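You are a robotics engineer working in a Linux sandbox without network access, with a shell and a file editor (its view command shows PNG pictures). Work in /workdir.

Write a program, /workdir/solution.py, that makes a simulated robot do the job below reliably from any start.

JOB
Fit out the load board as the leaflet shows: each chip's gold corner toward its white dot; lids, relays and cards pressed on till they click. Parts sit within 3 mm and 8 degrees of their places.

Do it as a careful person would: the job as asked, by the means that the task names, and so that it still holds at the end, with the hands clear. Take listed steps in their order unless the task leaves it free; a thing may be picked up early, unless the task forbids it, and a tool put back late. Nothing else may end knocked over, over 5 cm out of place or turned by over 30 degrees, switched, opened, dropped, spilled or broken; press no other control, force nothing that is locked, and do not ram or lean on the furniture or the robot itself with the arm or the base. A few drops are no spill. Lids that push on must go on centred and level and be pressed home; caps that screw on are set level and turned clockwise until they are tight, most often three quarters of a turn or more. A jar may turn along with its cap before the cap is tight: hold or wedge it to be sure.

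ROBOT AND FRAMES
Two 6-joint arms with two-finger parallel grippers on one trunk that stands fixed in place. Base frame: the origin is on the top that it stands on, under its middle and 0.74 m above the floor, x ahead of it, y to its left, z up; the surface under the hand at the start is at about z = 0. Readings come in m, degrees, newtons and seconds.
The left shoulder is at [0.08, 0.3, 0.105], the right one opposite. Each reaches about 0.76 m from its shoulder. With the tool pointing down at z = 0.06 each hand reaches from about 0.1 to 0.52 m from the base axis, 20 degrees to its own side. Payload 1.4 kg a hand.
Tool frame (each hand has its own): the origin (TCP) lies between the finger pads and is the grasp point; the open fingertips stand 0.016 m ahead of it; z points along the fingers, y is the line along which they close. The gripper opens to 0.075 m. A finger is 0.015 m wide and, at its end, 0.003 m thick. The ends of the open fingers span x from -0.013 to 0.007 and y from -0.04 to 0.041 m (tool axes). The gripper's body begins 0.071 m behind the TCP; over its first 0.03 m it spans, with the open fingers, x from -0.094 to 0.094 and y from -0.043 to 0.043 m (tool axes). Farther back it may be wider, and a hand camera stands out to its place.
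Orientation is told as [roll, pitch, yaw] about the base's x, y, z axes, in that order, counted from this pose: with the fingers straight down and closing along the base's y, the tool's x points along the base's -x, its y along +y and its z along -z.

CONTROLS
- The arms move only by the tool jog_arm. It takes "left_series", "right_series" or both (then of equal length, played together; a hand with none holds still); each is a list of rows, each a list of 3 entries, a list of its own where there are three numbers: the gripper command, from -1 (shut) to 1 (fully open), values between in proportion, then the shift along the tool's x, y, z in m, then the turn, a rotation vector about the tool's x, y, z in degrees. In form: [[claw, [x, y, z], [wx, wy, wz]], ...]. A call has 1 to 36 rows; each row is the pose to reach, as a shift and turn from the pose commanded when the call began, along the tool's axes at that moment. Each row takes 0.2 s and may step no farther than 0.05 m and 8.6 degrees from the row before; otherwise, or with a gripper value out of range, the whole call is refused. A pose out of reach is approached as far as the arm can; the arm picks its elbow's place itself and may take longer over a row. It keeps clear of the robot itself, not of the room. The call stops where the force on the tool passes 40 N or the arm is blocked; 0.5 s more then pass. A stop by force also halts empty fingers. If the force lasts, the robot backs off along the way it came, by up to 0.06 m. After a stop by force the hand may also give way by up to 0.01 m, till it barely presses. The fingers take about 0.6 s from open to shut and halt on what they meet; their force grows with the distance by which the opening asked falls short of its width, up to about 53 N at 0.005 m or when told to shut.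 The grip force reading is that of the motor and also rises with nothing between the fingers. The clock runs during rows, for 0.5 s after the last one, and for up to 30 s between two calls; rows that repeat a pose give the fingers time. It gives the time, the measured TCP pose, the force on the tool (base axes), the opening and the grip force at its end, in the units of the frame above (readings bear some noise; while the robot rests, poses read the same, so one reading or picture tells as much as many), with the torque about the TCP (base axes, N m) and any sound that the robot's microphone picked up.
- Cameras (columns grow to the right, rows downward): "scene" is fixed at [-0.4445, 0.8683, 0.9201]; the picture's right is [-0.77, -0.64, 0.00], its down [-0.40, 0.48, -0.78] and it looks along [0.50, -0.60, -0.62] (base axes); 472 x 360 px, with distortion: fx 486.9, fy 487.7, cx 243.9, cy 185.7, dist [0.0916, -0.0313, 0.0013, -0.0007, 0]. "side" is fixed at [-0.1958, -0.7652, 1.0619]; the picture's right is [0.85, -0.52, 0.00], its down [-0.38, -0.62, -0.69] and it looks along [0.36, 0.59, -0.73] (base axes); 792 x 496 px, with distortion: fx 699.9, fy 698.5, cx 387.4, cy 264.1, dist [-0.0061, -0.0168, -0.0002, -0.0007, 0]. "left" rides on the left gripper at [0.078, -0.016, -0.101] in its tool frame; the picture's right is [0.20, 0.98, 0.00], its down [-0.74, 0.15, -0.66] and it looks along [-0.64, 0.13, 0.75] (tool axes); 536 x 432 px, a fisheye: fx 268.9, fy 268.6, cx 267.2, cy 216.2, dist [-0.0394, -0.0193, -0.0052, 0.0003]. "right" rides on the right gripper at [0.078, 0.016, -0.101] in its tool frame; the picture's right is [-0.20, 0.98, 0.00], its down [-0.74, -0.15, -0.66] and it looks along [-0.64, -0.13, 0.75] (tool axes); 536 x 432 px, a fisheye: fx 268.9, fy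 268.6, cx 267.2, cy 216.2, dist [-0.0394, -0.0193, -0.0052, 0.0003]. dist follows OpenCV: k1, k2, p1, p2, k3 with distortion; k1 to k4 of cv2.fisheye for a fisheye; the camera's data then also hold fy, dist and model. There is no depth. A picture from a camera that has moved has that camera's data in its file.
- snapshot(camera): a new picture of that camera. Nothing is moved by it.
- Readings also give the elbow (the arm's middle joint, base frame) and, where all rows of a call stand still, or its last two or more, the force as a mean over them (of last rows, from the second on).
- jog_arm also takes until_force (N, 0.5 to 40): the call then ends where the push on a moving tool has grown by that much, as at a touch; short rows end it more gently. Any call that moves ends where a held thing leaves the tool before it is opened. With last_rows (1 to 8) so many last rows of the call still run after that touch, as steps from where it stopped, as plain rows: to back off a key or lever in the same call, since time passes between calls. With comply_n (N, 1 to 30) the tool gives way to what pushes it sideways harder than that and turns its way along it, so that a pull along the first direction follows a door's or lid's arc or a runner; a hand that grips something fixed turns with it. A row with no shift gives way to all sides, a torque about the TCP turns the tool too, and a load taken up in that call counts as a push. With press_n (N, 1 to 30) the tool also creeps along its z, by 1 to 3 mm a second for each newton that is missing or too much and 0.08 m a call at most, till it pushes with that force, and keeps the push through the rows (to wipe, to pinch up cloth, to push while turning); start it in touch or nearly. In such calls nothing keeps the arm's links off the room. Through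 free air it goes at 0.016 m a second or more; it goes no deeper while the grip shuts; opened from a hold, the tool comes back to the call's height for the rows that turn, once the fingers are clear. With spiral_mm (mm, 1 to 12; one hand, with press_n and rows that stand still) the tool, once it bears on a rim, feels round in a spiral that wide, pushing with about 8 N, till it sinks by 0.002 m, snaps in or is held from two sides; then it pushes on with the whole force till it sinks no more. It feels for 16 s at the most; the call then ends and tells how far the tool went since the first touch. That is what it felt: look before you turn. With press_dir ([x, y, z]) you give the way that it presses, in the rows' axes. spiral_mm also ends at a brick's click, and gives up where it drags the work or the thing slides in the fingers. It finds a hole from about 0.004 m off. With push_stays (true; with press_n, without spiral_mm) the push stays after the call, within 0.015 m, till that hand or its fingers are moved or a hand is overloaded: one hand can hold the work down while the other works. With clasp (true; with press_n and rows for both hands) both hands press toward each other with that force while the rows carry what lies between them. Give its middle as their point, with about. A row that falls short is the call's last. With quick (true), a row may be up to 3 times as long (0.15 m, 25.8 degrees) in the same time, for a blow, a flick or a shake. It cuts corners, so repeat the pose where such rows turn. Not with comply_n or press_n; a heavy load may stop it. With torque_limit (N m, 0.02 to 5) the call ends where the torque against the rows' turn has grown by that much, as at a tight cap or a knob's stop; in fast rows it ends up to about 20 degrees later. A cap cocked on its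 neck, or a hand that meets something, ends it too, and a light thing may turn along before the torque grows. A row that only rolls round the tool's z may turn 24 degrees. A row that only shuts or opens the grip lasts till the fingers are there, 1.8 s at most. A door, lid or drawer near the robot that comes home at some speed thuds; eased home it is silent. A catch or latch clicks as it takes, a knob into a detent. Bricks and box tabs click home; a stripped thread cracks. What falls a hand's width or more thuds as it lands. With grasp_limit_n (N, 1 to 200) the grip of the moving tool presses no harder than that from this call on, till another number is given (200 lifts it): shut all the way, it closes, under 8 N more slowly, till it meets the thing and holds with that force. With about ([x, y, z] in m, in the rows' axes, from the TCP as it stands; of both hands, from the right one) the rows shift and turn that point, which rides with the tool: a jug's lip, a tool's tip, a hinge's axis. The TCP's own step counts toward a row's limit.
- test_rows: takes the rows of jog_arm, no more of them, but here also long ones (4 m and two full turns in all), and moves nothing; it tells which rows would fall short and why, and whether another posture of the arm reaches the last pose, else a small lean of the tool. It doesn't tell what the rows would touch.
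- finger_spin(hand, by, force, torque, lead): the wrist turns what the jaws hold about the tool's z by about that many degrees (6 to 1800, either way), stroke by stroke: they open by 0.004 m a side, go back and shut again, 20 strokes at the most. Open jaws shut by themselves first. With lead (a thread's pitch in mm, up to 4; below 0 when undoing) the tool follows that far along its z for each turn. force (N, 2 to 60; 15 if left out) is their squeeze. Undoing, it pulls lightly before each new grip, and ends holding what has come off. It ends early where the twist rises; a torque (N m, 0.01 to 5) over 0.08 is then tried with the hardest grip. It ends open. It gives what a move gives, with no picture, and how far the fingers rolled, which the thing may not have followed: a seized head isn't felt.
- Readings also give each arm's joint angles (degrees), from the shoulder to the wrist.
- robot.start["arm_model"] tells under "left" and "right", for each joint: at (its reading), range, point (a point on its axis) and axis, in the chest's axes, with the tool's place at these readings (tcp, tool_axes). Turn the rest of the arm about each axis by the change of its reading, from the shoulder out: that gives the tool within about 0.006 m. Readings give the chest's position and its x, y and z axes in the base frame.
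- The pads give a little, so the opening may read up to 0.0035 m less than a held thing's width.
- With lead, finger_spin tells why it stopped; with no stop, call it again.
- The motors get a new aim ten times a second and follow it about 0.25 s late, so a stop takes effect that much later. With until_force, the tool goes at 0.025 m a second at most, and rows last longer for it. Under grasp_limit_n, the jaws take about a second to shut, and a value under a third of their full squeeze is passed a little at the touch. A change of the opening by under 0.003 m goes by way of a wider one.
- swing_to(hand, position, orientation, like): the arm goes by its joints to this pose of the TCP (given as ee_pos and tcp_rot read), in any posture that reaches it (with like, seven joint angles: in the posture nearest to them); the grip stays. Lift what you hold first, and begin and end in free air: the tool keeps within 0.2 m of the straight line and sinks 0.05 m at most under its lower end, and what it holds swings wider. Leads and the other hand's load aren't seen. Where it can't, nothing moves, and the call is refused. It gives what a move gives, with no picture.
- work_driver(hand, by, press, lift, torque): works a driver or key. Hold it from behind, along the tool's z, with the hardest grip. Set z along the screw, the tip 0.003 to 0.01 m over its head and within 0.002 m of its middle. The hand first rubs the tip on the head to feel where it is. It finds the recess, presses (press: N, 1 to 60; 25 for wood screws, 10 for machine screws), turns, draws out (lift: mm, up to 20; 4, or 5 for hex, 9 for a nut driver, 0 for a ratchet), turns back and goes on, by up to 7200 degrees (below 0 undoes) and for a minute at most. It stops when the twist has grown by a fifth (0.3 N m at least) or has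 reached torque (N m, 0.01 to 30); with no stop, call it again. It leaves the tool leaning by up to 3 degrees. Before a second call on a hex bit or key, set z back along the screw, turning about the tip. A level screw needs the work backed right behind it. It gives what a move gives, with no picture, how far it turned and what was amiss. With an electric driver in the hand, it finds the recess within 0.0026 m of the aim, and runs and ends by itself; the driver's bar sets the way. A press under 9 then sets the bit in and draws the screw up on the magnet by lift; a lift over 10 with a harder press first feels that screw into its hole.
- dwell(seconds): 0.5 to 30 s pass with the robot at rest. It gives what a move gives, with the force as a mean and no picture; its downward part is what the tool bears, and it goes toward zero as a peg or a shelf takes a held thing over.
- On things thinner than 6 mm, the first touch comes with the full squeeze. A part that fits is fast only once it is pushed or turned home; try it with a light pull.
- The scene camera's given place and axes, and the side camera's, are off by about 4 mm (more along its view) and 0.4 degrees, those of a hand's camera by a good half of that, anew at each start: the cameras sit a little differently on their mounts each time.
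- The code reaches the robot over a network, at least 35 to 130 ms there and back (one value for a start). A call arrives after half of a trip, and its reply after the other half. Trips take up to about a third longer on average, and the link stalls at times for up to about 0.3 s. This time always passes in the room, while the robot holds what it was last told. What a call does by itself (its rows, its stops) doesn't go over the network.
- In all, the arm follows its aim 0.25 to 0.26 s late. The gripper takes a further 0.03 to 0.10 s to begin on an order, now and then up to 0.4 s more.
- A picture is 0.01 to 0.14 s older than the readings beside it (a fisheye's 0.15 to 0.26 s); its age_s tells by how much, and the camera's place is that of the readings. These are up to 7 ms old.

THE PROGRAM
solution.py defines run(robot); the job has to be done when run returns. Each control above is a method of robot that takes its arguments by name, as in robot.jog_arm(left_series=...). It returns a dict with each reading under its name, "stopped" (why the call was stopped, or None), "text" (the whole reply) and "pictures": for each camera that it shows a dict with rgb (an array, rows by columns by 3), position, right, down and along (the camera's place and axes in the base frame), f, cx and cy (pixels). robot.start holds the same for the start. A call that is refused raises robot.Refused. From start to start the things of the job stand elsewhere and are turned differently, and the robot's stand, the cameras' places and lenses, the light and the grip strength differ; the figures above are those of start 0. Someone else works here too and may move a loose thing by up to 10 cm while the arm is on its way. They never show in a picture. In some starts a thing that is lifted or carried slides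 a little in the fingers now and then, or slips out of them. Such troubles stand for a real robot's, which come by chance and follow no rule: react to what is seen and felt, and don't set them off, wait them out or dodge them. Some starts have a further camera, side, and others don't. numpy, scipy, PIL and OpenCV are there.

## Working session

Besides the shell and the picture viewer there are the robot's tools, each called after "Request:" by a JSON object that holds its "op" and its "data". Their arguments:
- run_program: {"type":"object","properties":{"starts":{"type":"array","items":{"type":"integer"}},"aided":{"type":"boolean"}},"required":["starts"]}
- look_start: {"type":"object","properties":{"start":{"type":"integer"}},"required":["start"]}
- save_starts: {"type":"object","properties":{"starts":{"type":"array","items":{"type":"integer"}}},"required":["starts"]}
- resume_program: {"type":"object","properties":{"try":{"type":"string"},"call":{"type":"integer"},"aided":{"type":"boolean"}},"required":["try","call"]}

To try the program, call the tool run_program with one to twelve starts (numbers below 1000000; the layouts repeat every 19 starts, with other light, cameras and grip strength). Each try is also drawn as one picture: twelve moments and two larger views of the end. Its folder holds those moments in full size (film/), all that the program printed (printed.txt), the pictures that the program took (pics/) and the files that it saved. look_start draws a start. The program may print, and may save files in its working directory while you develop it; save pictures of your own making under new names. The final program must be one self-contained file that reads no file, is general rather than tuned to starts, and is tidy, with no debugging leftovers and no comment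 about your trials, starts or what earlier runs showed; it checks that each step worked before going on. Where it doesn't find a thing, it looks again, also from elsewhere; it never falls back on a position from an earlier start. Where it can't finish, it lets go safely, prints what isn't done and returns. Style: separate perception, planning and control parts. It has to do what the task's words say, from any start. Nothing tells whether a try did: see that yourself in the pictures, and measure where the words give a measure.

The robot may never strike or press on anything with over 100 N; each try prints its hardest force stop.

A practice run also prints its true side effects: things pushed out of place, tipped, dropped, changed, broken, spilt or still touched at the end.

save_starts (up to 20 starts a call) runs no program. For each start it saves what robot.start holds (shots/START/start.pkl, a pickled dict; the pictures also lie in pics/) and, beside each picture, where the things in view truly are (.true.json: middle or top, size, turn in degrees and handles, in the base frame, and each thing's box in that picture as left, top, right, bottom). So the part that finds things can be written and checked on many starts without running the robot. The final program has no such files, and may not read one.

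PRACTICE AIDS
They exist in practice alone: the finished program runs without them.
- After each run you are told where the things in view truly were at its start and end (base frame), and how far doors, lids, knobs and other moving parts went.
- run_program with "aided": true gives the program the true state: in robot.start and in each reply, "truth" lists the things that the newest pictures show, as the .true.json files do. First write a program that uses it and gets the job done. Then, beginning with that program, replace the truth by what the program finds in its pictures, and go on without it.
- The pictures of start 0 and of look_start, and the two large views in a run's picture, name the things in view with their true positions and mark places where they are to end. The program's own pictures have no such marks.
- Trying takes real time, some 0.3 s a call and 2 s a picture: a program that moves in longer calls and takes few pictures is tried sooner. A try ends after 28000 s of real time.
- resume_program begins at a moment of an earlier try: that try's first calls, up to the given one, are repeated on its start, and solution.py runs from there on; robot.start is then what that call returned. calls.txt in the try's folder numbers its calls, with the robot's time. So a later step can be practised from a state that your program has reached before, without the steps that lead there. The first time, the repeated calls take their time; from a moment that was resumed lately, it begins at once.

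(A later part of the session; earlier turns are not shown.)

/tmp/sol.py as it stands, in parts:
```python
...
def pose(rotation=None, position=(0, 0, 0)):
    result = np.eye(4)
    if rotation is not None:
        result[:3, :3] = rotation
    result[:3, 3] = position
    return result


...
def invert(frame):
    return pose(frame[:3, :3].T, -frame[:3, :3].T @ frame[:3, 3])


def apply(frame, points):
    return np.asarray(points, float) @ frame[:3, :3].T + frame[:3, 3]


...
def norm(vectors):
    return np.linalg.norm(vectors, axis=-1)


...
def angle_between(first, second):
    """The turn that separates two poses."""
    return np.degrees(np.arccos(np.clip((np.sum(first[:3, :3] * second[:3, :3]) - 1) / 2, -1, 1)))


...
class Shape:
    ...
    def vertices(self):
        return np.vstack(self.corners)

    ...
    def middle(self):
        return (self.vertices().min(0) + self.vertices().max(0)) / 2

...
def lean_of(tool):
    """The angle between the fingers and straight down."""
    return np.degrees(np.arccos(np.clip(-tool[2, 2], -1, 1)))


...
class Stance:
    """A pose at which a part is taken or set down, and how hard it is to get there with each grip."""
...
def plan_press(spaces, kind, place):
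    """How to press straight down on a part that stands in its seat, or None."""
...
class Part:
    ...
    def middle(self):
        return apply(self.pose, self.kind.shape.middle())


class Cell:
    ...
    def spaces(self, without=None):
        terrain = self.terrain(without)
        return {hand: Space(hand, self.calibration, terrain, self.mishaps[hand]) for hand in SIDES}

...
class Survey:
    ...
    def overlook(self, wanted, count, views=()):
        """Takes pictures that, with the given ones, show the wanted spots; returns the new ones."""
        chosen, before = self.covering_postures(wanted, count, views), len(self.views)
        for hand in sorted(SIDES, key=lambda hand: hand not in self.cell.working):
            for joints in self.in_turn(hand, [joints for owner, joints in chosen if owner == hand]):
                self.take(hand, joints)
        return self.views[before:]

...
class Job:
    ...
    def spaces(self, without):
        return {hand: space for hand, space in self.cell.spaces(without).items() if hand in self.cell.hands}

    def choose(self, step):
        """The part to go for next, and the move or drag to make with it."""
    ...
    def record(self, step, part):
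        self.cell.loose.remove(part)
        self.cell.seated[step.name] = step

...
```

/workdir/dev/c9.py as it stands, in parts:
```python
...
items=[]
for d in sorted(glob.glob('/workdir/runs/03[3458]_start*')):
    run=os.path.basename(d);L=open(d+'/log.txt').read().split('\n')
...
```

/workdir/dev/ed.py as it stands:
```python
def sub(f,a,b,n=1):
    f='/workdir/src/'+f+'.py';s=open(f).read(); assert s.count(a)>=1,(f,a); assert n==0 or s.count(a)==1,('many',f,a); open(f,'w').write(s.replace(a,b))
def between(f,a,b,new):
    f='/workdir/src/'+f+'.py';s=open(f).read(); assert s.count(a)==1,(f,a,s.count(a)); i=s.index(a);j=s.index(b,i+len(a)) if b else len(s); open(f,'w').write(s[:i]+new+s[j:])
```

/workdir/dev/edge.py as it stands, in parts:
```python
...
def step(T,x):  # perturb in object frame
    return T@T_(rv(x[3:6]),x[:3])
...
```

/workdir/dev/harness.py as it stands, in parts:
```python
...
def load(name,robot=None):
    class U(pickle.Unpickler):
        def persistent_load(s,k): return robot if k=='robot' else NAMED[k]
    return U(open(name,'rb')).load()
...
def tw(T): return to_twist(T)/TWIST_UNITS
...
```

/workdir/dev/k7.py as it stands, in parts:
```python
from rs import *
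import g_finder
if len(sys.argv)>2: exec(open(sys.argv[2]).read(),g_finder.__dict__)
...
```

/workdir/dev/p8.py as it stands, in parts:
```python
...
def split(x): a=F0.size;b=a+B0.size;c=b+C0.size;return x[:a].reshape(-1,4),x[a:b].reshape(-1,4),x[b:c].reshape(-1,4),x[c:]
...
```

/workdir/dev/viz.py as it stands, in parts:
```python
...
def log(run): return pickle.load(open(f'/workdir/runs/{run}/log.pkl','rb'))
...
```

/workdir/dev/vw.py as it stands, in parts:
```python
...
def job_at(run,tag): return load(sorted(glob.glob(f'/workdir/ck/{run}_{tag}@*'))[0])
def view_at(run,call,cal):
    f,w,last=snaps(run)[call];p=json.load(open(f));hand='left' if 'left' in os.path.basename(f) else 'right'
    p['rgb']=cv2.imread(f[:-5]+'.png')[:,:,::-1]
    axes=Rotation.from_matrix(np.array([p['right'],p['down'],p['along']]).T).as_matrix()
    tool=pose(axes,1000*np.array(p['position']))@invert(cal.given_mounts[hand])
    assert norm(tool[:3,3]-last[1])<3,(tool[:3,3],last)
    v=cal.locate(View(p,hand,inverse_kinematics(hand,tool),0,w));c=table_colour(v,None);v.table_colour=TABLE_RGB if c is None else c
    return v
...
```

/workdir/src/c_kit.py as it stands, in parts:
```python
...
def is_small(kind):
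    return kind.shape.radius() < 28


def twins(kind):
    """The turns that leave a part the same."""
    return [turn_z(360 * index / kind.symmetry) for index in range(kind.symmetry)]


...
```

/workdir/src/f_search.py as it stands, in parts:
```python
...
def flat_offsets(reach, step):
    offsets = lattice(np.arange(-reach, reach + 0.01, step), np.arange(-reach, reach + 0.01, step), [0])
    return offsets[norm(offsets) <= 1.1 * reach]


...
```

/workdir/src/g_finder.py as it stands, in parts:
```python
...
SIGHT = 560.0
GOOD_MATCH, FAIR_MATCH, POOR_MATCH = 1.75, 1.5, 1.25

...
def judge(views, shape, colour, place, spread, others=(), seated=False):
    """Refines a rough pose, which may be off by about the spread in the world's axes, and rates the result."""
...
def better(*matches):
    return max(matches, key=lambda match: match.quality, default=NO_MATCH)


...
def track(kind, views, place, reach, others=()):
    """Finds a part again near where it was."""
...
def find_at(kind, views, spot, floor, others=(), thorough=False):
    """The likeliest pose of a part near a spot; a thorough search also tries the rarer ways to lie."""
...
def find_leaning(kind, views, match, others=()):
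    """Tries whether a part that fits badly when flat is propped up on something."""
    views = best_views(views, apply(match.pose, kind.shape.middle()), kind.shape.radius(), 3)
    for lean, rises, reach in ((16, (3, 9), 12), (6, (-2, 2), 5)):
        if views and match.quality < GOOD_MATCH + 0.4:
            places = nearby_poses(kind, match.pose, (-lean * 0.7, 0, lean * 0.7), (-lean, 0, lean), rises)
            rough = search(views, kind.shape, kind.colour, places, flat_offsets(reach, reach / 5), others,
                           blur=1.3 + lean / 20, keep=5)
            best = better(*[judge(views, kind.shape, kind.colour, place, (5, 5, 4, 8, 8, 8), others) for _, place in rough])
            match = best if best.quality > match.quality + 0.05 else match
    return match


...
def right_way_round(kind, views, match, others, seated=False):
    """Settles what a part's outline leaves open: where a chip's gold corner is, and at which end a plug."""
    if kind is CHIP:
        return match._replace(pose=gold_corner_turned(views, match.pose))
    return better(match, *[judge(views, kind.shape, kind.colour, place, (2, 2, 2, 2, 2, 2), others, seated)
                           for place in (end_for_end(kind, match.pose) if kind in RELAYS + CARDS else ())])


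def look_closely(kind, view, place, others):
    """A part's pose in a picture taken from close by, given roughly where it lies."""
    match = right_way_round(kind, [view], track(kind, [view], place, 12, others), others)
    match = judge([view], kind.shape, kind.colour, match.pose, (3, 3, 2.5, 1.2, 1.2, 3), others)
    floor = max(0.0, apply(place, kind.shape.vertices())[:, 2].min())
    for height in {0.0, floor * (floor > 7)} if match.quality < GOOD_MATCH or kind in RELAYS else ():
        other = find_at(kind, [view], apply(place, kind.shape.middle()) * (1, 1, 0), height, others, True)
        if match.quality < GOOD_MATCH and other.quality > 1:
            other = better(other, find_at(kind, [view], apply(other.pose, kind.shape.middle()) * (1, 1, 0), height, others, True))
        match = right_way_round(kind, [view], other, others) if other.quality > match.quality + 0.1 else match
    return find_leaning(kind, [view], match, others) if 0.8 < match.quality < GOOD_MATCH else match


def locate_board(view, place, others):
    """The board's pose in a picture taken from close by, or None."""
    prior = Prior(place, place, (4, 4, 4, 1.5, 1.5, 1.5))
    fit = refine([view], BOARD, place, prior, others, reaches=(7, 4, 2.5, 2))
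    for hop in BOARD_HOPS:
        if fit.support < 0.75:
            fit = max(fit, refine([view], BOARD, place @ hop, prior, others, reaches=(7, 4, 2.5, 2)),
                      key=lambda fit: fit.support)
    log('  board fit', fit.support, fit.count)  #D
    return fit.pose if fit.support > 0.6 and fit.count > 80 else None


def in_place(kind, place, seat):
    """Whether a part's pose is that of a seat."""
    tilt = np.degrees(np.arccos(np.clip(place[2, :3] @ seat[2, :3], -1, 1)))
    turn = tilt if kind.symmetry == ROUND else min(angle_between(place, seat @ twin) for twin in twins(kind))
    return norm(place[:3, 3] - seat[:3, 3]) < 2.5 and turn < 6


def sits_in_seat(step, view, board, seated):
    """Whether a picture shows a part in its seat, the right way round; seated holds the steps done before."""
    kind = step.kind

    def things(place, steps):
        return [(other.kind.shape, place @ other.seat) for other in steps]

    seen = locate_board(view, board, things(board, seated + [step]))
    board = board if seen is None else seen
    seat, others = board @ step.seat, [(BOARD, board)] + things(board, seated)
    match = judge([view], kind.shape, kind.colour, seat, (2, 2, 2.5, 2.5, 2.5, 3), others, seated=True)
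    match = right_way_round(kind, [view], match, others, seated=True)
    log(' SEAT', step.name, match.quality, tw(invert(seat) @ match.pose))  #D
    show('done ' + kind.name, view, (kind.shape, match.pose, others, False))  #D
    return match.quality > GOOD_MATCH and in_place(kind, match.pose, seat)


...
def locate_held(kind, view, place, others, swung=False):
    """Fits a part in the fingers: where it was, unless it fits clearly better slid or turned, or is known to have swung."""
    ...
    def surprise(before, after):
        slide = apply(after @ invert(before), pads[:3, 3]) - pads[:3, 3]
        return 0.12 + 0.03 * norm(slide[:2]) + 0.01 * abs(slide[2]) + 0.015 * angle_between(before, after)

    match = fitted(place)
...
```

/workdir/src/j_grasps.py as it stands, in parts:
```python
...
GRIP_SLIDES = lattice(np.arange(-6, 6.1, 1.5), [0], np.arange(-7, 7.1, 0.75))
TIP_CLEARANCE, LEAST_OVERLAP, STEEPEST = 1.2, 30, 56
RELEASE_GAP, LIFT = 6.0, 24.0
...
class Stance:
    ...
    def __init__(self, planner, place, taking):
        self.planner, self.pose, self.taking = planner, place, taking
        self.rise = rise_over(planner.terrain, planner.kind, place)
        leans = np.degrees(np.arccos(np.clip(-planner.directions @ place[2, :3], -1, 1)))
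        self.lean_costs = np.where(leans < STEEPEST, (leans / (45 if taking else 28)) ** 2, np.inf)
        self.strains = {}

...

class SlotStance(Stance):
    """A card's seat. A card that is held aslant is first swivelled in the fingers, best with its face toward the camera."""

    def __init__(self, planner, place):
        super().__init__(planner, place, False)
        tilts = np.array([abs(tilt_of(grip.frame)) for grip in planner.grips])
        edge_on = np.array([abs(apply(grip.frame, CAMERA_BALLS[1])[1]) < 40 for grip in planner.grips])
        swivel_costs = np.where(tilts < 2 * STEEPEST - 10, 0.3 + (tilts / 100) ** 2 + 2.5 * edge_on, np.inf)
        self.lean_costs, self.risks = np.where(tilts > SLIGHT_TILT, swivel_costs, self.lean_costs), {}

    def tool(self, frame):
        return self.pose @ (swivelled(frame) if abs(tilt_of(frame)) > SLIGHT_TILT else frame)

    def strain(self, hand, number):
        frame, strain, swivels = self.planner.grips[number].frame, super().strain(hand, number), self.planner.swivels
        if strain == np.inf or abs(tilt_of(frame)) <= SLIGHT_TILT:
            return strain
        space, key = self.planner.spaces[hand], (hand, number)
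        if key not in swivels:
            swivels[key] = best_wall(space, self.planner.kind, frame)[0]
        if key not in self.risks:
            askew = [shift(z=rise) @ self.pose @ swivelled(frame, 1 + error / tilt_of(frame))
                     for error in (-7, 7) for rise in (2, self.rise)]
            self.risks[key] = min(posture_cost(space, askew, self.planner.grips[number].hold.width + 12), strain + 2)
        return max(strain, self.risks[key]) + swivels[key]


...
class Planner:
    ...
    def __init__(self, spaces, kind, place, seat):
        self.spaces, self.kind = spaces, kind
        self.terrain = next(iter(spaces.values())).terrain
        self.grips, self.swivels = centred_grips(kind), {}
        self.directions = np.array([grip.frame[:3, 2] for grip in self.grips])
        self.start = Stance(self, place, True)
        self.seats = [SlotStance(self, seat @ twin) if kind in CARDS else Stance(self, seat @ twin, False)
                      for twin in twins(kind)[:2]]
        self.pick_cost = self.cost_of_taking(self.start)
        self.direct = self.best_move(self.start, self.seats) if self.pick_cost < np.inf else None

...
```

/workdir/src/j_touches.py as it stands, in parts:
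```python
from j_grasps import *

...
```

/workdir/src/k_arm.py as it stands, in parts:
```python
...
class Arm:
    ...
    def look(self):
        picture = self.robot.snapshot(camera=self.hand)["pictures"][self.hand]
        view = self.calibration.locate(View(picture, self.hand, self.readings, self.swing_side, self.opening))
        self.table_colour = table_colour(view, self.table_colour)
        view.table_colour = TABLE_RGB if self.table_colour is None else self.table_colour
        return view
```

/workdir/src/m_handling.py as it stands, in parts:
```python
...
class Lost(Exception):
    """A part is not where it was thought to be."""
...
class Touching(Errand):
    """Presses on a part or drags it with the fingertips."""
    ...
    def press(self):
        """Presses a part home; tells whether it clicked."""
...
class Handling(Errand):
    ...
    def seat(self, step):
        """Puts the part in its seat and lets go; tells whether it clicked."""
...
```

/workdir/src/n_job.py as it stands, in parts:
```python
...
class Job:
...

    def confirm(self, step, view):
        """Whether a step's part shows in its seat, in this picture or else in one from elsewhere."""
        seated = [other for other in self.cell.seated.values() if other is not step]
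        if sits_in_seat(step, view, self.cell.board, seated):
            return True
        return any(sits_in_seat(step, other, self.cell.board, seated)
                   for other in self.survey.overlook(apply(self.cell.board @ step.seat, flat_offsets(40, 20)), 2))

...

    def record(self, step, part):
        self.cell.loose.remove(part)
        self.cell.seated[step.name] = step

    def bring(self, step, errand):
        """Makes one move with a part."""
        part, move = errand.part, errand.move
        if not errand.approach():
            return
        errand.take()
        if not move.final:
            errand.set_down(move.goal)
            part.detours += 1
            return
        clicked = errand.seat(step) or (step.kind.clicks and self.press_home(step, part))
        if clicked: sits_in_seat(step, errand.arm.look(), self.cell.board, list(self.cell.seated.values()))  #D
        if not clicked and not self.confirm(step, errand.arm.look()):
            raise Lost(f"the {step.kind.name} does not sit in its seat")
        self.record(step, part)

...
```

View /workdir/v/sv.png

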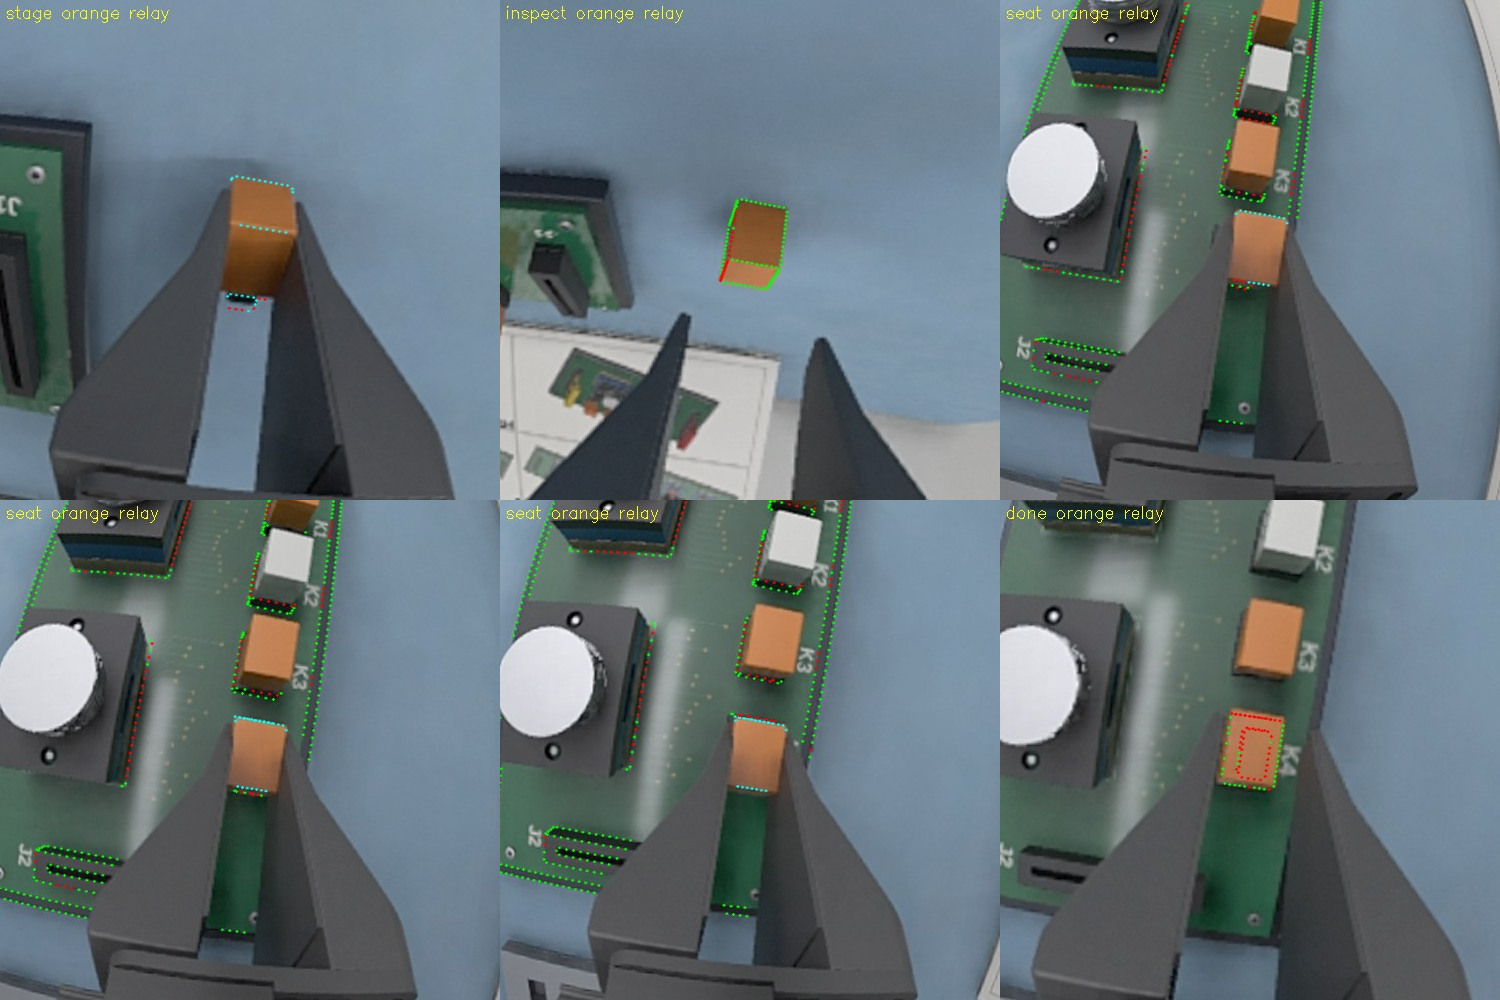

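```bash
cd /workdir; sed -n '1,6p;400,403p' runs/038_start99/calls.txt | cut -c1-400; ls runs/038_start99 | grep -v '^s0' ; cat > /tmp/a.py <<'E'
import glob,re,os
for f in sorted(glob.glob('/workdir/runs/03[3458]_start*/log.txt')):
    L=open(f).read().split('\n')
    for i,l in enumerate(L):
        m=re.match(r"(\w+ relay) in K\d at \[(.*?)\] (\w+) (\S+) \('final', (\d+), (\d+), (\d+)",l)
        if m and int(m[6])>=22:
            blk=[]
            for x in L[i+1:]:
                if not x.startswith(' '): blk.append(x);break
                blk.append(x)
            held=[(x.split()[1],x.split('[')[1].split(']')[0].split()[4]) for x in blk if x.startswith('  held')]
            if not held: continue
            print(f.split('/')[3][4:],m[4],m[5],m[6],'w',m[7],' '.join('%s/%s'%h for h in held),'SPIRAL'*any('spiral' in x for x in blk),'TOP'*any('top press' in x for x in blk),[x.split()[-6 if 0 else 5] for x in blk if x.startswith(' SEAT')],[x.split(']')[1].split()[1] for x in blk if x.startswith(' TRUTH')],blk[-1][:50] if 'TROUBLE' in blk[-1] else '')
E
python /tmp/a.py
```

```text
1 4.3 s swing_to
2 8.4 s jog_arm
3 9.3 s swing_to
4 12.1 s jog_arm
5 12.2 s snapshot
6 17.0 s jog_arm
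400 717.2 s jog_arm
401 718.0 s swing_to
402 719.3 s jog_arm
403 720.5 s jog_arm
calls.txt
film
film.png
log.txt
pics
printed.txt
solution.py
trace.txt
start49 2.9 38 38 w 16 1.51/0.27 1.41/0.19 1.55/0.06 SPIRAL  ['2.3'] ['0'] 
start50 1.2 22 23 w 16 1.77/0.92 2.1/0.5 2.0/0.45 1.89/-8.22 2.06/1.2 2.0/-0.02 SPIRAL TOP ['2.42'] ['4'] 
start50 1.8 23 23 w 16 1.85/0.31 1.82/0.14 1.78/0.02   ['2.26'] ['0'] 
start51 1.8 23 23 w 21 1.34/-0.21 1.35/-0.15 1.42/-0.11 1.36/-0.12 SPIRAL TOP ['2.45'] ['1'] 
start53 2.0 31 30 w 21 1.63/0.84 1.53/0.31   ['2.55'] ['2'] 
start53 1.2 22 23 w 21 1.66/-0.44 1.83/-0.28   ['2.3'] ['1'] 
start55 5.1 45 45 w 16 2.16/-0.2 2.11/-0.07   ['2.63'] ['1'] 
start60 1.3 22 23 w 21 1.77/0.07 1.53/0.69 1.58/0.62   ['2.25'] ['0'] 
start60 2.5 30 30 w 16 1.91/0.56 1.86/0.03 SPIRAL  ['2.27'] ['1'] 
start70 2.0 23 23 w 21 2.13/-0.29 2.01/-0.09   ['2.24'] ['2'] 
start70 5.0 46 45 w 16 2.22/-0.15 1.33/3.15 1.51/-21.12 2.28/24.14   [] [] TROUBLE Stopped('stopped in row 3 (left hand): the
start76 3.0 30 30 w 16 1.95/0.37 0.97/-0.33 SPIRAL  ['2.45'] ['1'] 
start81 4.2 45 45 w 16 2.06/0.36 2.19/0.1 2.12/-0.8 1.96/0.46 SPIRAL  [] [] TROUBLE Stopped('stopped in row 3 (right hand): th
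start81 6.6 45 45 w 16 1.99/-0.29 2.02/0.38 2.01/0.22 1.99/0.27 1.96/0.41 SPIRAL TOP ['0.88', '1.66', '0.82'] [] TROUBLE Lost('the orange relay does not sit in its
start81 3.0 38 38 w 16 2.13/-0.15 2.04/-0.4 2.07/-0.26 2.12/-0.2 2.11/-0.09 2.16/-0.15 2.09/0.16 SPIRAL  [] [] TROUBLE Stopped('the part does not go in') [([328,
start81 5.5 38 38 w 16 2.23/0.25 2.0/0.32 2.05/-0.12 1.92/0.06 1.97/0.05 2.02/-0.16 2.09/0.16 1.96/-0.06 SPIRAL  [] [] TROUBLE Stopped('the part does not go in') [([330,
start81 8.0 38 38 w 16 2.26/0.14 2.0/0.36 1.98/0.11 1.99/-0.06 1.89/0.23 1.97/0.05 1.93/-0.03 SPIRAL  [] [] TROUBLE Stopped('the part does not go in') [([329,
start82 1.4 23 23 w 16 2.17/0.95 2.13/0.4   ['2.21'] ['0'] 
start82 2.4 30 30 w 21 2.14/0.64 1.43/0.45   ['2.38'] ['1'] 
start87 3.1 30 30 w 16 1.48/0.07 1.38/0.   ['2.69'] ['2'] 
start89 6.4 38 52 w 21 1.18/-0.08 0.41/-0.01 1.41/-17.21 1.37/-3. 2.2/15.19 0.33/0.01 1.36/0.02 0.2/0.04 SPIRAL  ['1.77'] ['4'] 
start89 1.6 23 23 w 21 2.14/-0.41 1.87/-0.02 1.91/0. 1.91/-0.01   ['2.26'] ['2'] 
start100 2.1 30 30 w 16 2.07/0.56 1.42/0.66   ['2.35'] ['0'] 
start100 2.1 30 30 w 16 2.3/0.52 2.12/0.14   ['2.32'] ['1'] 
start104 2.1 23 23 w 21 2.07/0.99 1.76/0.38   ['2.58'] ['0'] 
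start105 2.7 31 30 w 16 1.57/0.56 1.8/0.28   ['2.19'] ['0'] 
start105 2.1 30 30 w 16 2.08/-0.35 2.13/-0.28   ['2.32'] ['1'] 
start110 2.1 31 30 w 21 2.06/0.21 1.93/0.37   ['2.26'] ['2'] 
start112 4.9 45 45 w 16 1.61/-0.44 1.9/6.1 1.89/0.13   ['2.59'] ['3'] 
start99 4.9 45 45 w 16 1.8/5.99 1.95/8.9 1.93/-0.08 SPIRAL  ['1.65'] ['11'] 
```

```bash
cd /workdir/dev; sed -i "s/glob.glob('\/workdir\/runs\/03\[3458\]_start\*')/glob.glob('\/workdir\/runs\/038_start*')/" c9.py; python c9.py; cat h14.py
```

```text
038_start100 414 red card [180.  15.  12.] log 2.49 now 2.50 flip [1.7, 1.8, 1.64, 1.41]
038_start100 429 red card [411. 365.   4.] log 2.61 now 2.63 flip [1.77, 0.34, 1.77, 1.61]
038_start100 463 yellow card [420. 277.   5.] log 2.55 now 2.57 flip [1.61, -0.05, 1.74, 2.05]
038_start100 478 yellow card [412. 353.   4.] log 2.63 now 2.63 flip [1.68, 0.31, 2.09, 1.63]
038_start104 527 yellow card [517. -79.   4.] log 2.43 now 2.54 flip [-0.53, -0.92, 0.91, 1.54]
038_start105 381 red card [ 130. -134.    6.] log 2.63 now 2.62 flip [1.88, 0.28, 1.81, 1.84]
038_start105 414 yellow card [446. -36.   5.] log 2.55 now 2.60 flip [1.69, -0.83, 1.53, 1.97]
038_start105 429 yellow card [411. 256.   4.] log 2.67 now 2.68 flip [1.24, 0.14, 1.82, 1.73]
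038_start109 385 red card [196. 208.  12.] log 1.92 now 2.41 flip [1.78, 1.86, 1.63, 1.77]
038_start109 493 yellow card [428. -26.   4.] log 2.28 now 2.28 flip [1.01, 0.04, 1.44, 1.54]
038_start109 510 yellow card [400. 340.   4.] log 2.55 now 2.53 flip [1.82, 0.38, 1.86, 1.63]
038_start110 401 red card [  36. -167.    3.] log 2.63 now 2.64 flip [2.01, 0.87, 1.69, 1.61]
038_start110 417 red card [172. 101.   4.] log 2.51 now 2.51 flip [1.8, 0.01, 1.86, 1.61]
038_start110 449 yellow card [113. -25.   6.] log 2.63 now 2.61 flip [1.56, 0.31, 1.98, 1.59]
038_start112 380 red card [199.  16.   6.] log 2.51 now 2.50 flip [1.78, 0.39, 1.87, 1.65]
038_start112 414 yellow card [514.  60.   5.] log 2.35 now 2.33 flip [0.49, -0.78, 1.29, 1.47]
038_start95 446 red card [ 144. -292.    5.] log 2.45 now 2.45 flip [0.97, -0.66, 1.58, 1.6]
038_start95 463 red card [ 141. -199.    4.] log 2.34 now 2.35 flip [0.77, -0.76, 1.29, 1.4]
038_start95 466 red card [ 144. -207.    5.] log 2.38 now 2.39 flip [0.75, -0.31, 1.33, 1.42]
038_start95 498 yellow card [170.  98.   5.] log 2.52 now 2.57 flip [0.99, -0.28, 1.77, 1.79]
038_start99 411 red card [424.  -9.   3.] log 2.53 now 2.52 flip [-1.27, -1.48, 1.6, 1.43]
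038_start99 426 red card [399. 305.   4.] log 2.64 now 2.64 flip [1.69, 0.47, 1.48, 1.62]
038_start99 458 yellow card [286.  -7.   4.] log 2.4 now 2.39 flip [0.92, -0.37, 1.35, 1.47]
from vw import *
from viz import sheet
builtins.log=lambda *a:None
def ov(view,S,T,at,z=2.6,box=230):
    c=view.project(at);A=np.array([[z,0,box/2-z*c[0]],[0,z,box/2-z*c[1]]]);im=cv2.warpAffine(view.rgb[:,:,::-1].copy(),A,(box,box),flags=cv2.INTER_CUBIC);im=np.ascontiguousarray((255*(im/255.)**.6).astype(np.uint8))
    if T is not None:
        for q in view.project(apply(T,visible_edges(view,S,T,(),True)[0])): cv2.circle(im,tuple(np.round((A@[*q,1])*8).astype(int)),5,(0,255,0),-1,cv2.LINE_AA,3)
    return im
ims=[]
for key in sys.argv[1:]:
    f=glob.glob(f'/workdir/ck/keep/0{key.split(":")[0]}_start{key.split(":")[1]}_{int(key.split(":")[2]):04d}_held.pkl')[0];kind,view,place=load(f)
    m=locate_held(kind,view,place,());at=apply(place,kind.shape.middle());z=2.8 if is_small(kind) else 1.8
    for T,tx in ((place,key),(m.pose,'q%.2f'%m.quality)):
        im=ov(view,kind.shape,T,at,z);cv2.putText(im,tx,(3,14),0,.45,(0,255,255));ims.append(im)
sheet(ims,6,'sv')Traceback (most recent call last):
  File "/workdir/dev/c9.py", line 27, in <module>
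    sheet_of(items[:24],z=2.,box=260)
    ~~~~~~~~^^^^^^^^^^^^^^^^^^^^^^^^^
  File "/workdir/dev/vw.py", line 33, in sheet_of
    sheet(ims,cols,'sv')
    ~~~~~^^^^^^^^^^^^^^^
  File "/workdir/dev/viz.py", line 10, in sheet
    h=max(i.shape[0] for i in ims);w=max(i.shape[1] for i in ims)
ValueError: max() iterable argument is empty
```

```bash
cd /workdir/dev; cat > /tmp/a.py <<'E'
import glob,re,os
for f in sorted(glob.glob('/workdir/runs/03[3458]_start*/log.txt')):
    L=open(f).read().split('\n');H=[(i,l) for i,l in enumerate(L) if re.match(r'\w.* at \[',l)]
    for (i,l),(j,n) in zip(H,H[1:]):
        m=re.match(r"(\w+ relay) in K\d at \[(.*?)\] (\w+) (\S+) \('stage \[(.*?)\]', (\d+), (\d+), (\d+)",l)
        if m and any('set down' in x for x in L[i:j]) and int(m[7])>=22:
            print(f.split('/')[3][4:],l[l.index(' at'):],'->',n[n.index(' at'):],L[j+1][:70])
E
python /tmp/a.py; grep -n "  held" ../runs/038_start112/log.txt | awk '{ if ($9>4 || $9<-4) print }' | head; python h14.py 38:99:379 38:99:383 38:99:387
```

```text
start51  at [292.  99.   8.] right 5.2 ('stage [220. 100.   0.]', 45, 45, 21, 37) #353 ->  at [220. 101.  15.] right 0.5 ('final', 8, 8, 21, 37) #367  inspect 2.21 [-2.32 -0.88 -0.45  0.59 -1.6  -2.55] #371
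start51  at [153.  26.   9.] left 5.0 ('stage [220. 100.   0.]', 45, 45, 21, 37) #400 ->  at [221. 101.  15.] right 0.5 ('final', 8, 8, 16, 32) #415  inspect 1.85 [ 0.12 -1.2   0.3   3.98 -0.92 -2.58] #421
start51  at [147.   1.   9.] right 4.9 ('stage [292. 100.   0.]', 45, 45, 21, 37) #512 ->  at [292. 100.  15.] left 0.6 ('final', 8, 8, 16, 32) #526  inspect 2.15 [-1.43  5.39 -0.35 -0.69  0.07  1.51] #531
start51  at [ 130. -246.   15.] left 4.8 ('stage [160.   4.   0.]', 45, 45, 16, 32) #624 ->  at [159.   3.  15.] right 0.4 ('final', 0, 0, 21, 37) #641  inspect 2.07 [-2.52  0.53  0.92  0.36 -0.63  1.01] #646
start55  at [413. 437.   8.] left 5.2 ('stage [412. 436.   0.]', 45, 45, 21, 37) #313 ->  at [411. 437.  15.] left 0.4 ('final', 0, 0, 21, 37) #328  inspect 2.38 [ 0.7  -0.5   0.1  -0.34 -0.4   0.92] #331
start68  at [ 565. -292.   15.] right 2.1 ('stage [172. -92.   0.]', 30, 30, 16, 32) #562 ->  at [172. -92.  15.] right 0.4 ('final', 0, 0, 21, 37) #580  inspect 2.44 [ 1.52  0.79  1.    0.03 -0.65  0.  ] #583
start70  at [ 117. -361.   11.] right 2.8 ('stage [ 171. -163.   10.]', 30, 23, 16, 32) #374 ->  at [ 159. -152.   10.] right 6.6 ('stage [160.  -8.   0.]', 38, 52, 16, 32) #389  inspect 2.34 [-1.1   3.61 -0.37  0.24  1.24 -0.33] #392
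start76  at [ 436. -178.   15.] left 4.1 ('stage [172.  16.   0.]', 45, 45, 21, 37) #341 ->  at [172.  12.  15.] left 0.4 ('final', 0, 0, 21, 37) #357  inspect 2.62 [-0.19  0.88  1.98  0.37  1.18  0.15] #360
start81  at [147. 291.  16.] right 7.1 ('stage [160. 100.   0.]', 54, 52, 16, 32) #342 ->  at [160. 103.  15.] right 0.4 ('stage [160. 100.   0.]', 0, 0, 21, 37) #357  inspect 2.26 [ 1.95 -1.85  0.25 -0.39 -0.24  0.6 ] #360
start81  at [ 436. -116.    8.] right 5.7 ('stage [544.  -8.   0.]', 45, 45, 21, 37) #633 ->  at [544.  -8.  15.] right 6.6 ('final', 45, 45, 16, 32) #648  inspect 2.51 [-0.34 -0.37 -0.63 -0.7   0.66 -0.03] #651
start81  at [127. 235.  16.] right 2.3 ('stage [100.  52.   0.]', 27, 23, 16, 32) #744 ->  at [100.  52.  15.] right 0.4 ('stage [100. 124.   0.]', 0, 0, 21, 37) #761  inspect 2.28 [ 1.84 -0.07  0.18  0.32 -0.01  0.58] #764
start81  at [ 435. -189.   15.] right 2.5 ('stage [ 580. -164.    0.]', 23, 23, 16, 32) #1638 ->  at [ 579. -163.   15.] right 1.3 ('stage [ 580. -164.    0.]', 23, 23, 16, 32) #1654  inspect 2.43 [ 0.08 -0.68  1.1  -1.15 -0.04  0.2 ] #1657
start81  at [ 579. -163.   15.] right 1.3 ('stage [ 580. -164.    0.]', 23, 23, 16, 32) #1654 ->  at [ 580. -164.   15.] right 3.0 ('stage [ 652. -152.    0.]', 38, 38, 16, 32) #1671  inspect 2.41 [-0.18  1.72 -0.86 -1.34 -0.08 -0.21] #1674
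start81  at [ 580. -164.   15.] right 3.0 ('stage [ 652. -152.    0.]', 38, 38, 16, 32) #1671 ->  at [ 654. -152.   15.] right 1.4 DRAG [-95.   0.   0.] #1688  inspect 2.55 [ 0.31  0.61  0.93 -0.03  0.47  0.43] #1691
start81  at [ 641. -150.   11.] right 3.0 ('stage [137. -21.  10.]', 30, 30, 16, 32) #1707 ->  at [148. -31.  10.] right 0.3 ('stage [137. -21.  10.]', 0, 0, 16, 32) #1723  inspect 2.33 [-1.16  1.3   3.73 -0.02 -1.12  0.69] #1726
start81  at [ 436. -115.   10.] right 5.9 ('stage [100. -92.   0.]', 38, 52, 16, 32) #1815 ->  at [ 159. -410.    4.] right 0.9 DRAG [-35.   0.   0.] #1829  inspect 2.13 [-2.9  -0.69 -5.2   1.86 -0.47 -0.03] #1832
start89  at [ 120. -388.    9.] right 3.2 ('stage [259. 100.   8.]', 27, 23, 21, 37) #363 ->  at [244. 100.   8.] right 6.4 ('final', 38, 52, 21, 37) #379  inspect 2.57 [-1.06 -0.41  0.85 -1.23 -0.03 -0.28] #382
start89  at [ 130. -246.   17.] left 5.0 ('stage [160.  16.   0.]', 46, 45, 16, 32) #479 ->  at [158.  16.  15.] right 0.4 ('final', 0, 0, 21, 37) #493  inspect 2.27 [-3.24  1.85  0.75  0.03  0.09  1.06] #498
start100  at [147. 292.  16.] right 5.1 ('stage [160. 112.   0.]', 47, 45, 16, 32) #307 ->  at [160. 114.  15.] left 0.4 ('final', 0, 0, 21, 37) #324  inspect 2.69 [-0.07  1.89  1.49  0.38 -0.93  0.63] #329
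start100  at [134. 175.   8.] right 5.8 ('stage [508.  -8.   0.]', 45, 45, 21, 37) #372 ->  at [508.  -7.  15.] left 2.1 ('final', 30, 30, 16, 32) #389  inspect 2.38 [ 2.88 -3.47 -0.39 -0.7  -0.13 -0.03] #393
start112  at [411. 436.   8.] left 5.1 ('stage [412. 436.   0.]', 45, 45, 21, 37) #279 ->  at [411. 436.  15.] left 0.4 ('final', 0, 0, 21, 37) #294  inspect 2.34 [-1.99 -1.24 -0.16 -0.45 -0.58  0.64] #297
start95  at [ 557. -149.   15.] right 7.0 ('stage [160.  16.   0.]', 53, 52, 21, 37) #398 ->  at [161.  20.  15.] left 0.4 ('final', 0, 0, 21, 37) #415  inspect 2.32 [ 1.15  2.95 -0.15  0.28 -0.23  0.52] #420
236:  held 2.2 0 [-0.71 -0.    1.14  0.05  6.49 -0.08] #289
299:  held 1.9 0 [-0.09 -0.08  1.    0.04  6.1  -0.08] #365
327:  held 2.31 0 [-0.03 -0.17  0.88 -0.09  4.79  0.27] #394
```

View /workdir/v/sv.png

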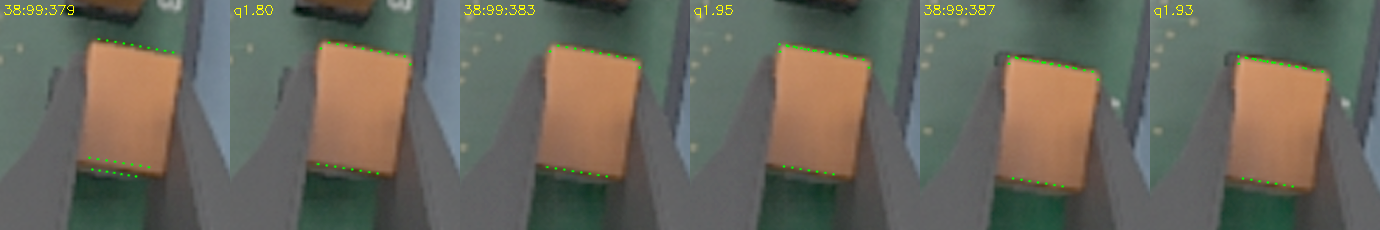

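```bash
cd /workdir/dev; cat > /tmp/a.py <<'E'
import glob,re,os,collections
import numpy as np
C=collections.Counter()
for f in sorted(glob.glob('/workdir/runs/03[458]_start*/log.txt')):
    L=open(f).read().split('\n')
    for i,l in enumerate(L):
        m=re.match(r" SEAT (.*?) (\d\.\d+) \[(.*?)\]",l)
        if not m: continue
        k=m[1].split(' on ')[0].split(' in ')[0];t=np.array(m[3].split(),float);q=float(m[2])
        ok=q>1.75 and np.linalg.norm(t[:3])<2.5 and (np.linalg.norm(t[3:5]) if 'sink' in k else np.linalg.norm(t[3:]))<6
        C[k,bool(ok)]+=1
        if not ok: print(f.split('/')[3],l,[x for x in L[i-4:i] if 'released' in x],L[i+1][:60])
print(sorted(C.items()))
E
python /tmp/a.py
```

```text
034_start60  SEAT white relay in K2 2.62 [-1.13 -0.56  2.44 -0.82  0.9  -0.29] #324 ['  released [-0.4  -0.07  2.  ] True #323']  TRUTH [ 8. -3. -0.] -90.0 1 [0.014, 0.044] #324
034_start64  SEAT chip nest on site 2 1.75 [ 0.51 -0.   -0.03 -0.14 -1.36  0.11] #130 ['  released [-0.13 -0.    0.3 ] False #129']   board fit 0.92 1048 #136
034_start70  SEAT red card in J1 2.05 [-0.01 -0.23  3.38  1.26 -1.99 -0.3 ] #621 ['  released [-0.42  0.55  0.25] True #620']  TRUTH [ 3. -1. -0.] -90.0 0 [0.016, 0.063] #621
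034_start73  SEAT white relay in K2 2.1 [ 0.25 -1.72  2.62  0.16 -0.51  0.27] #322 ['  released [0.62 0.57 1.86] True #321']  TRUTH [  1. -10.   0.] -90.0 2 [0.015, 0.045] #322
034_start73  SEAT orange relay in K3 2.44 [ 0.23 -2.13  2.79 -0.82 -0.06  0.88] #347 ['  released [-0.16  0.74 -0.58] True #346']  TRUTH [  0. -10.   0.] 90.0 1 [0.014, 0.045] #347
034_start73  SEAT orange relay in K4 2.48 [-2.41 -0.09  2.98  0.06  2.37  0.72] #370 ['  released [-0.4  -0.1   1.36] True #369']  TRUTH [ -0. -10.  -0.] 90.0 1 [0.014, 0.044] #370
035_start81  SEAT orange relay in K3 0.88 [ 0.66  1.85 -0.08 -0.82  0.83 -0.86] #691 ['  released [  0.24   3.29 -11.74] False #690']   board fit 0.19 1122 #696
035_start81  SEAT orange relay in K3 1.66 [  -1.68   -3.49   32.77 -179.74    2.34   -1.5 ] #696 []   board fit 0.16 969 #696
035_start81  SEAT orange relay in K3 0.82 [-0.65  0.57 -0.3   0.05  0.11  0.48] #696 [] TROUBLE Lost('the orange relay does not sit in its seat') [(
035_start82  SEAT chip nest on site 2 1.68 [ 0.47 -0.01  0.05 -0.06 -0.36 -0.03] #132 ['  released [ 0.81  0.98 -0.47] False #131']   board fit 0.81 1034 #139
035_start82  SEAT orange relay in K1 2.38 [-2.97 -0.55  2.93  0.06  2.22  0.51] #300 ['  released [0.23 0.19 1.02] True #299']  TRUTH [13. -2. -0.] -90.0 0 [0.014, 0.044] #300
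035_start84  SEAT orange relay in K4 2.4 [-1.72  1.    2.96  3.19  1.62  0.1 ] #422 ['  released [-0.56 -0.19  2.43] True #421']  TRUTH [ 8. -4.  0.] -90.0 2 [0.014, 0.045] #422
035_start87  SEAT contact block on site 2 2.24 [-0.66  1.63  2.1   0.64  0.14 -0.11] #121 ['  released [-0.7   0.39 -0.28] False #120']   board fit 0.79 1133 #127
035_start89  SEAT white relay in K2 1.77 [   1.35   -0.28   38.61 -179.42    0.16    4.08] #440 ['  released [ 2.07 -0.07  1.07] True #439']  TRUTH [ 4. -1.  0.] 90.0 4 [0.015, 0.045] #440
035_start89  SEAT orange relay in K4 2.41 [-3.11  0.5   3.4   0.67  2.71 -0.29] #520 ['  released [-0.03  0.01  0.57] True #519']  TRUTH [ 3. -1. -0.] -90.0 1 [0.014, 0.044] #520
035_start89  SEAT red card in J1 2.0 [-0.45 -0.94  5.15  1.47 -2.07 -0.57] #563 ['  released [0.13 1.01 1.37] True #562']  TRUTH [ 3. -1.  1.] -90.0 0 [0.016, 0.063] #563
038_start109  SEAT white relay in K2 2.54 [-1.21 -0.48  2.61 -0.69  1.07  0.23] #334 ['  released [-0.97 -0.31  1.94] True #333']  TRUTH [9. 1. 0.] -90.0 2 [0.015, 0.044] #334
038_start109  SEAT orange relay in K3 2.38 [-2.28 -0.24  2.51 -0.27  1.73  0.49] #358 ['  released [ 0.35 -0.2   0.47] True #357']  TRUTH [ 9.  1. -0.] -90.0 0 [0.014, 0.044] #358
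038_start109  SEAT orange relay in K4 2.46 [-0.79  2.    4.08  0.47 -0.5   0.27] #382 ['  released [-0.79  1.2   1.03] True #381']  TRUTH [9. 1. 0.] -90.0 1 [0.015, 0.045] #382
038_start112  SEAT orange relay in K3 2.46 [-0.6   1.41  2.06  0.39  0.3   0.19] #337 ['  released [-0.48  1.14 -0.24] True #336']  TRUTH [-4. -0. -0.] 90.0 1 [0.014, 0.044] #337
038_start99  SEAT orange relay in K4 1.65 [ -0.17   3.27  39.95 179.77   1.75   1.09] #408 ['  released [-0.11  5.86 -1.35] True #407']  TRUTH [10. -3.  2.] -90.0 11 [0.015, 0.048] #408
038_start99  SEAT red card in J1 2.1 [ 0.04 -0.36  3.06  0.67  0.62  0.73] #455 ['  released [0.13 0.16 2.23] True #454']  TRUTH [11. -5.  1.] 90.0 1 [0.016, 0.064] #455
[(('chip', True), 37), (('chip nest', False), 2), (('chip nest', True), 39), (('contact block', False), 1), (('contact block', True), 39), (('heat sink', True), 36), (('orange relay', False), 12), (('orange relay', True), 49), (('red card', False), 3), (('red card', True), 16), (('socket lid', True), 37), (('white relay', False), 4), (('white relay', True), 15), (('yellow card', True), 19)]
```

```bash
cd /workdir/dev; grep -h "('final'" ../runs/03[458]_start*/log.txt | sed -E "s/^([a-z ]+) (on|in) .*'final', ([0-9]+), ([0-9]+),.*/\1 \4/" | grep -v card | awk '$NF>30' | sort | uniq -c; cat > /tmp/e.py <<'E'
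from ed import *
sub('j_grasps','''class SlotStance(Stance):
    """A card's seat. A card that is held aslant is first swivelled in the fingers, best with its face toward the camera."""

    def __init__(self, planner, place):
        super().__init__(planner, place, False)
''','''class SeatStance(Stance):
    """A seat. With the fingers far aslant, the camera sees little of a small part and a push turns it in the grip."""

    def __init__(self, planner, place):
        super().__init__(planner, place, False)
        self.lean_costs += is_small(planner.kind) * np.maximum(0, self.leans - SAFE_LEAN) / 3


class SlotStance(Stance):
    """A card's seat. A card that is held aslant is first swivelled in the fingers, best with its face toward the camera."""

    def __init__(self, planner, place):
        super().__init__(planner, place, False)
''')
sub('j_grasps','''        leans = np.degrees(np.arccos(np.clip(-planner.directions @ place[2, :3], -1, 1)))
        self.lean_costs = np.where(leans < STEEPEST, (leans / (45 if taking else 28)) ** 2, np.inf)
''','''        self.leans = np.degrees(np.arccos(np.clip(-planner.directions @ place[2, :3], -1, 1)))
        self.lean_costs = np.where(self.leans < STEEPEST, (self.leans / (45 if taking else 28)) ** 2, np.inf)
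''')
sub('j_grasps','TIP_CLEARANCE, LEAST_OVERLAP, STEEPEST = 1.2, 30, 56','TIP_CLEARANCE, LEAST_OVERLAP, SAFE_LEAN, STEEPEST = 1.2, 30, 32, 56')
sub('j_grasps','''        self.seats = [SlotStance(self, seat @ twin) if kind in CARDS else Stance(self, seat @ twin, False)
                      for twin in twins(kind)[:2]]
''','''        self.seats = [(SlotStance if kind in CARDS else SeatStance)(self, seat @ twin) for twin in twins(kind)[:2]]
''')
sub('g_finder','''        return 0.12 + 0.03 * norm(slide[:2]) + 0.01 * abs(slide[2]) + 0.015 * angle_between(before, after)
''','''        turn = angle_between(before, after)
        return 0.12 + 0.03 * norm(slide[:2]) + 0.01 * abs(slide[2]) + (0.04 if kind in RELAYS else 0.015) * turn
''')
between('g_finder','def look_closely','def locate_board','''def look_closely(kind, view, place, others):
    """A part's pose in a picture taken from close by, given roughly where it lies."""
    def anywhere_near(rough, floor):
        return find_at(kind, [view], apply(rough, kind.shape.middle()) * (1, 1, 0), floor, others, True)

    match = right_way_round(kind, [view], track(kind, [view], place, 12, others), others)
    match = judge([view], kind.shape, kind.colour, match.pose, (3, 3, 2.5, 1.2, 1.2, 3), others)
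    sure = SURE_MATCH if kind in CARDS else GOOD_MATCH
    floor = max(0.0, apply(place, kind.shape.vertices())[:, 2].min())
    for height in {0.0, floor * (floor > 7)} if match.quality < sure or kind in RELAYS else ():
        other = anywhere_near(place, height)
        if match.quality < sure and other.quality > 1:
            other = better(other, anywhere_near(other.pose, height))
        match = right_way_round(kind, [view], other, others) if other.quality > match.quality + 0.1 else match
    if 0.8 < match.quality < sure:
        match = right_way_round(kind, [view], find_leaning(kind, [view], match, others), others)
    return match


''')
sub('g_finder','GOOD_MATCH, FAIR_MATCH, POOR_MATCH = 1.75, 1.5, 1.25','SURE_MATCH, GOOD_MATCH, FAIR_MATCH, POOR_MATCH = 2.15, 1.75, 1.5, 1.25')
sub('g_finder','match.quality < GOOD_MATCH + 0.4:','match.quality < SURE_MATCH:')
sub('g_finder','''def in_place(kind, place, seat):''','''def in_place(kind, place, seat, tolerance=2.5):''')
sub('g_finder','< 2.5 and turn < 6','< tolerance and turn < 6')
sub('g_finder','''    """Whether a picture shows a part in its seat, the right way round; seated holds the steps done before."""''',
'''    """Whether a picture shows a part in its seat, the right way round; seated holds the steps done before.

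    One picture tells a part's distance poorly, so a part whose click has been heard is allowed more leeway.
    """''')
sub('g_finder','in_place(kind, match.pose, seat)\n','in_place(kind, match.pose, seat, 5.5 if kind.clicks else 2.5)\n')
between('n_job','    def confirm','    def record','''    def shows_seated(self, step, view):
        return sits_in_seat(step, view, self.cell.board, list(self.cell.seated.values()))

    def press_home(self, step, part, tries=2):
        """Presses on a part that stands in its seat; tells whether it clicked."""
        for _ in range(tries):
            touch = plan_press(self.spaces(part), step.kind, part.pose)
            log(' top press', touch and (touch.hand, touch.cost))  #D
            if touch and Touching(self.cell, part, touch).press():
                return True
        return False

    def confirm(self, step, errand, clicked):
        """Whether a part that was just put in is seated. If it owes a click or shows askew, it is first pressed home."""
        if clicked and self.shows_seated(step, errand.arm.look()):
            return True
        if step.kind.clicks and not (self.press_home(step, errand.part, 1 if clicked else 2) or clicked):
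            return False
        around = apply(self.cell.board @ step.seat, flat_offsets(40, 20))
        return (self.shows_seated(step, errand.arm.look())
                or any(self.shows_seated(step, view) for view in self.survey.overlook(around, 2)))

''')
between('n_job','        clicked = errand.seat(step) or','        self.record(step, part)','''        if not self.confirm(step, errand, errand.seat(step)):
            raise Lost(f"the {step.kind.name} does not sit in its seat")
''')
E
PYTHONPATH=.:$PYTHONPATH python /tmp/e.py
cat > /tmp/a.py <<'E'
from vw import *
builtins.log=lambda *a:None
job=job_at('038_start109','13');cell=job.cell
part=[p for p in cell.loose if p.kind is CARDS[0]][0]
v=view_at('038_start109',385,cell.calibration)
t=time.time();m=look_closely(part.kind,v,part.pose,cell.things(part));print(m.quality,part.pose.round(2),m.pose.round(2),time.time()-t)
for c in (379,383,387):
    kind,view,place=load(f'/workdir/ck/keep/038_start99_{c:04d}_held.pkl');m=locate_held(kind,view,place,());print(m.quality,tw(invert(place)@m.pose))
job=job_at('038_start99','12')
t=time.time();p,a=job.choose(STEPS[13]);print(a.cost,a.final,a.goal[:3,3],lean_of(a.goal@a.grip.frame),time.time()-t)
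p.pose=pose(position=(231,556,10)-apply(a.goal,p.kind.shape.middle()))@a.goal;p.detours=1
t=time.time();p,a=job.choose(STEPS[13]);print(a.cost,a.final,a.goal[:3,3],lean_of(a.goal@a.grip.frame),time.time()-t)
E
PYTHONPATH=.:$PYTHONPATH python /tmp/a.py
```

```text
      1 contact block 38
      1 contact block 45
      3 orange relay 38
      9 orange relay 45
      1 white relay 52
2.3829334203875128 [[  0.86  -0.01   0.51 183.67]
 [  0.51  -0.    -0.86 227.82]
 [  0.01   1.    -0.    12.01]
 [  0.     0.     0.     1.  ]] [[ -0.86  -0.09  -0.5  206.82]
 [ -0.51   0.16   0.84 187.24]
 [  0.01   0.98  -0.19  16.09]
 [  0.     0.     0.     1.  ]] 0.649298906326294
1.4766491065678173 [ 0.    0.87  0.41  0.12 -0.01 -0.06]
1.6920188945862369 [-0.03 -0.11 -1.1   0.06 -0.01 -0.03]
1.9308537106183414 [0.03 0.04 0.1  0.08 0.01 0.02]
0.34571504333005326 False [246.9  556.    10.45] 0.0 2.237557888031006
4.772280642658718 False [148.   448.     0.15] 45.0 1.083585500717163
```

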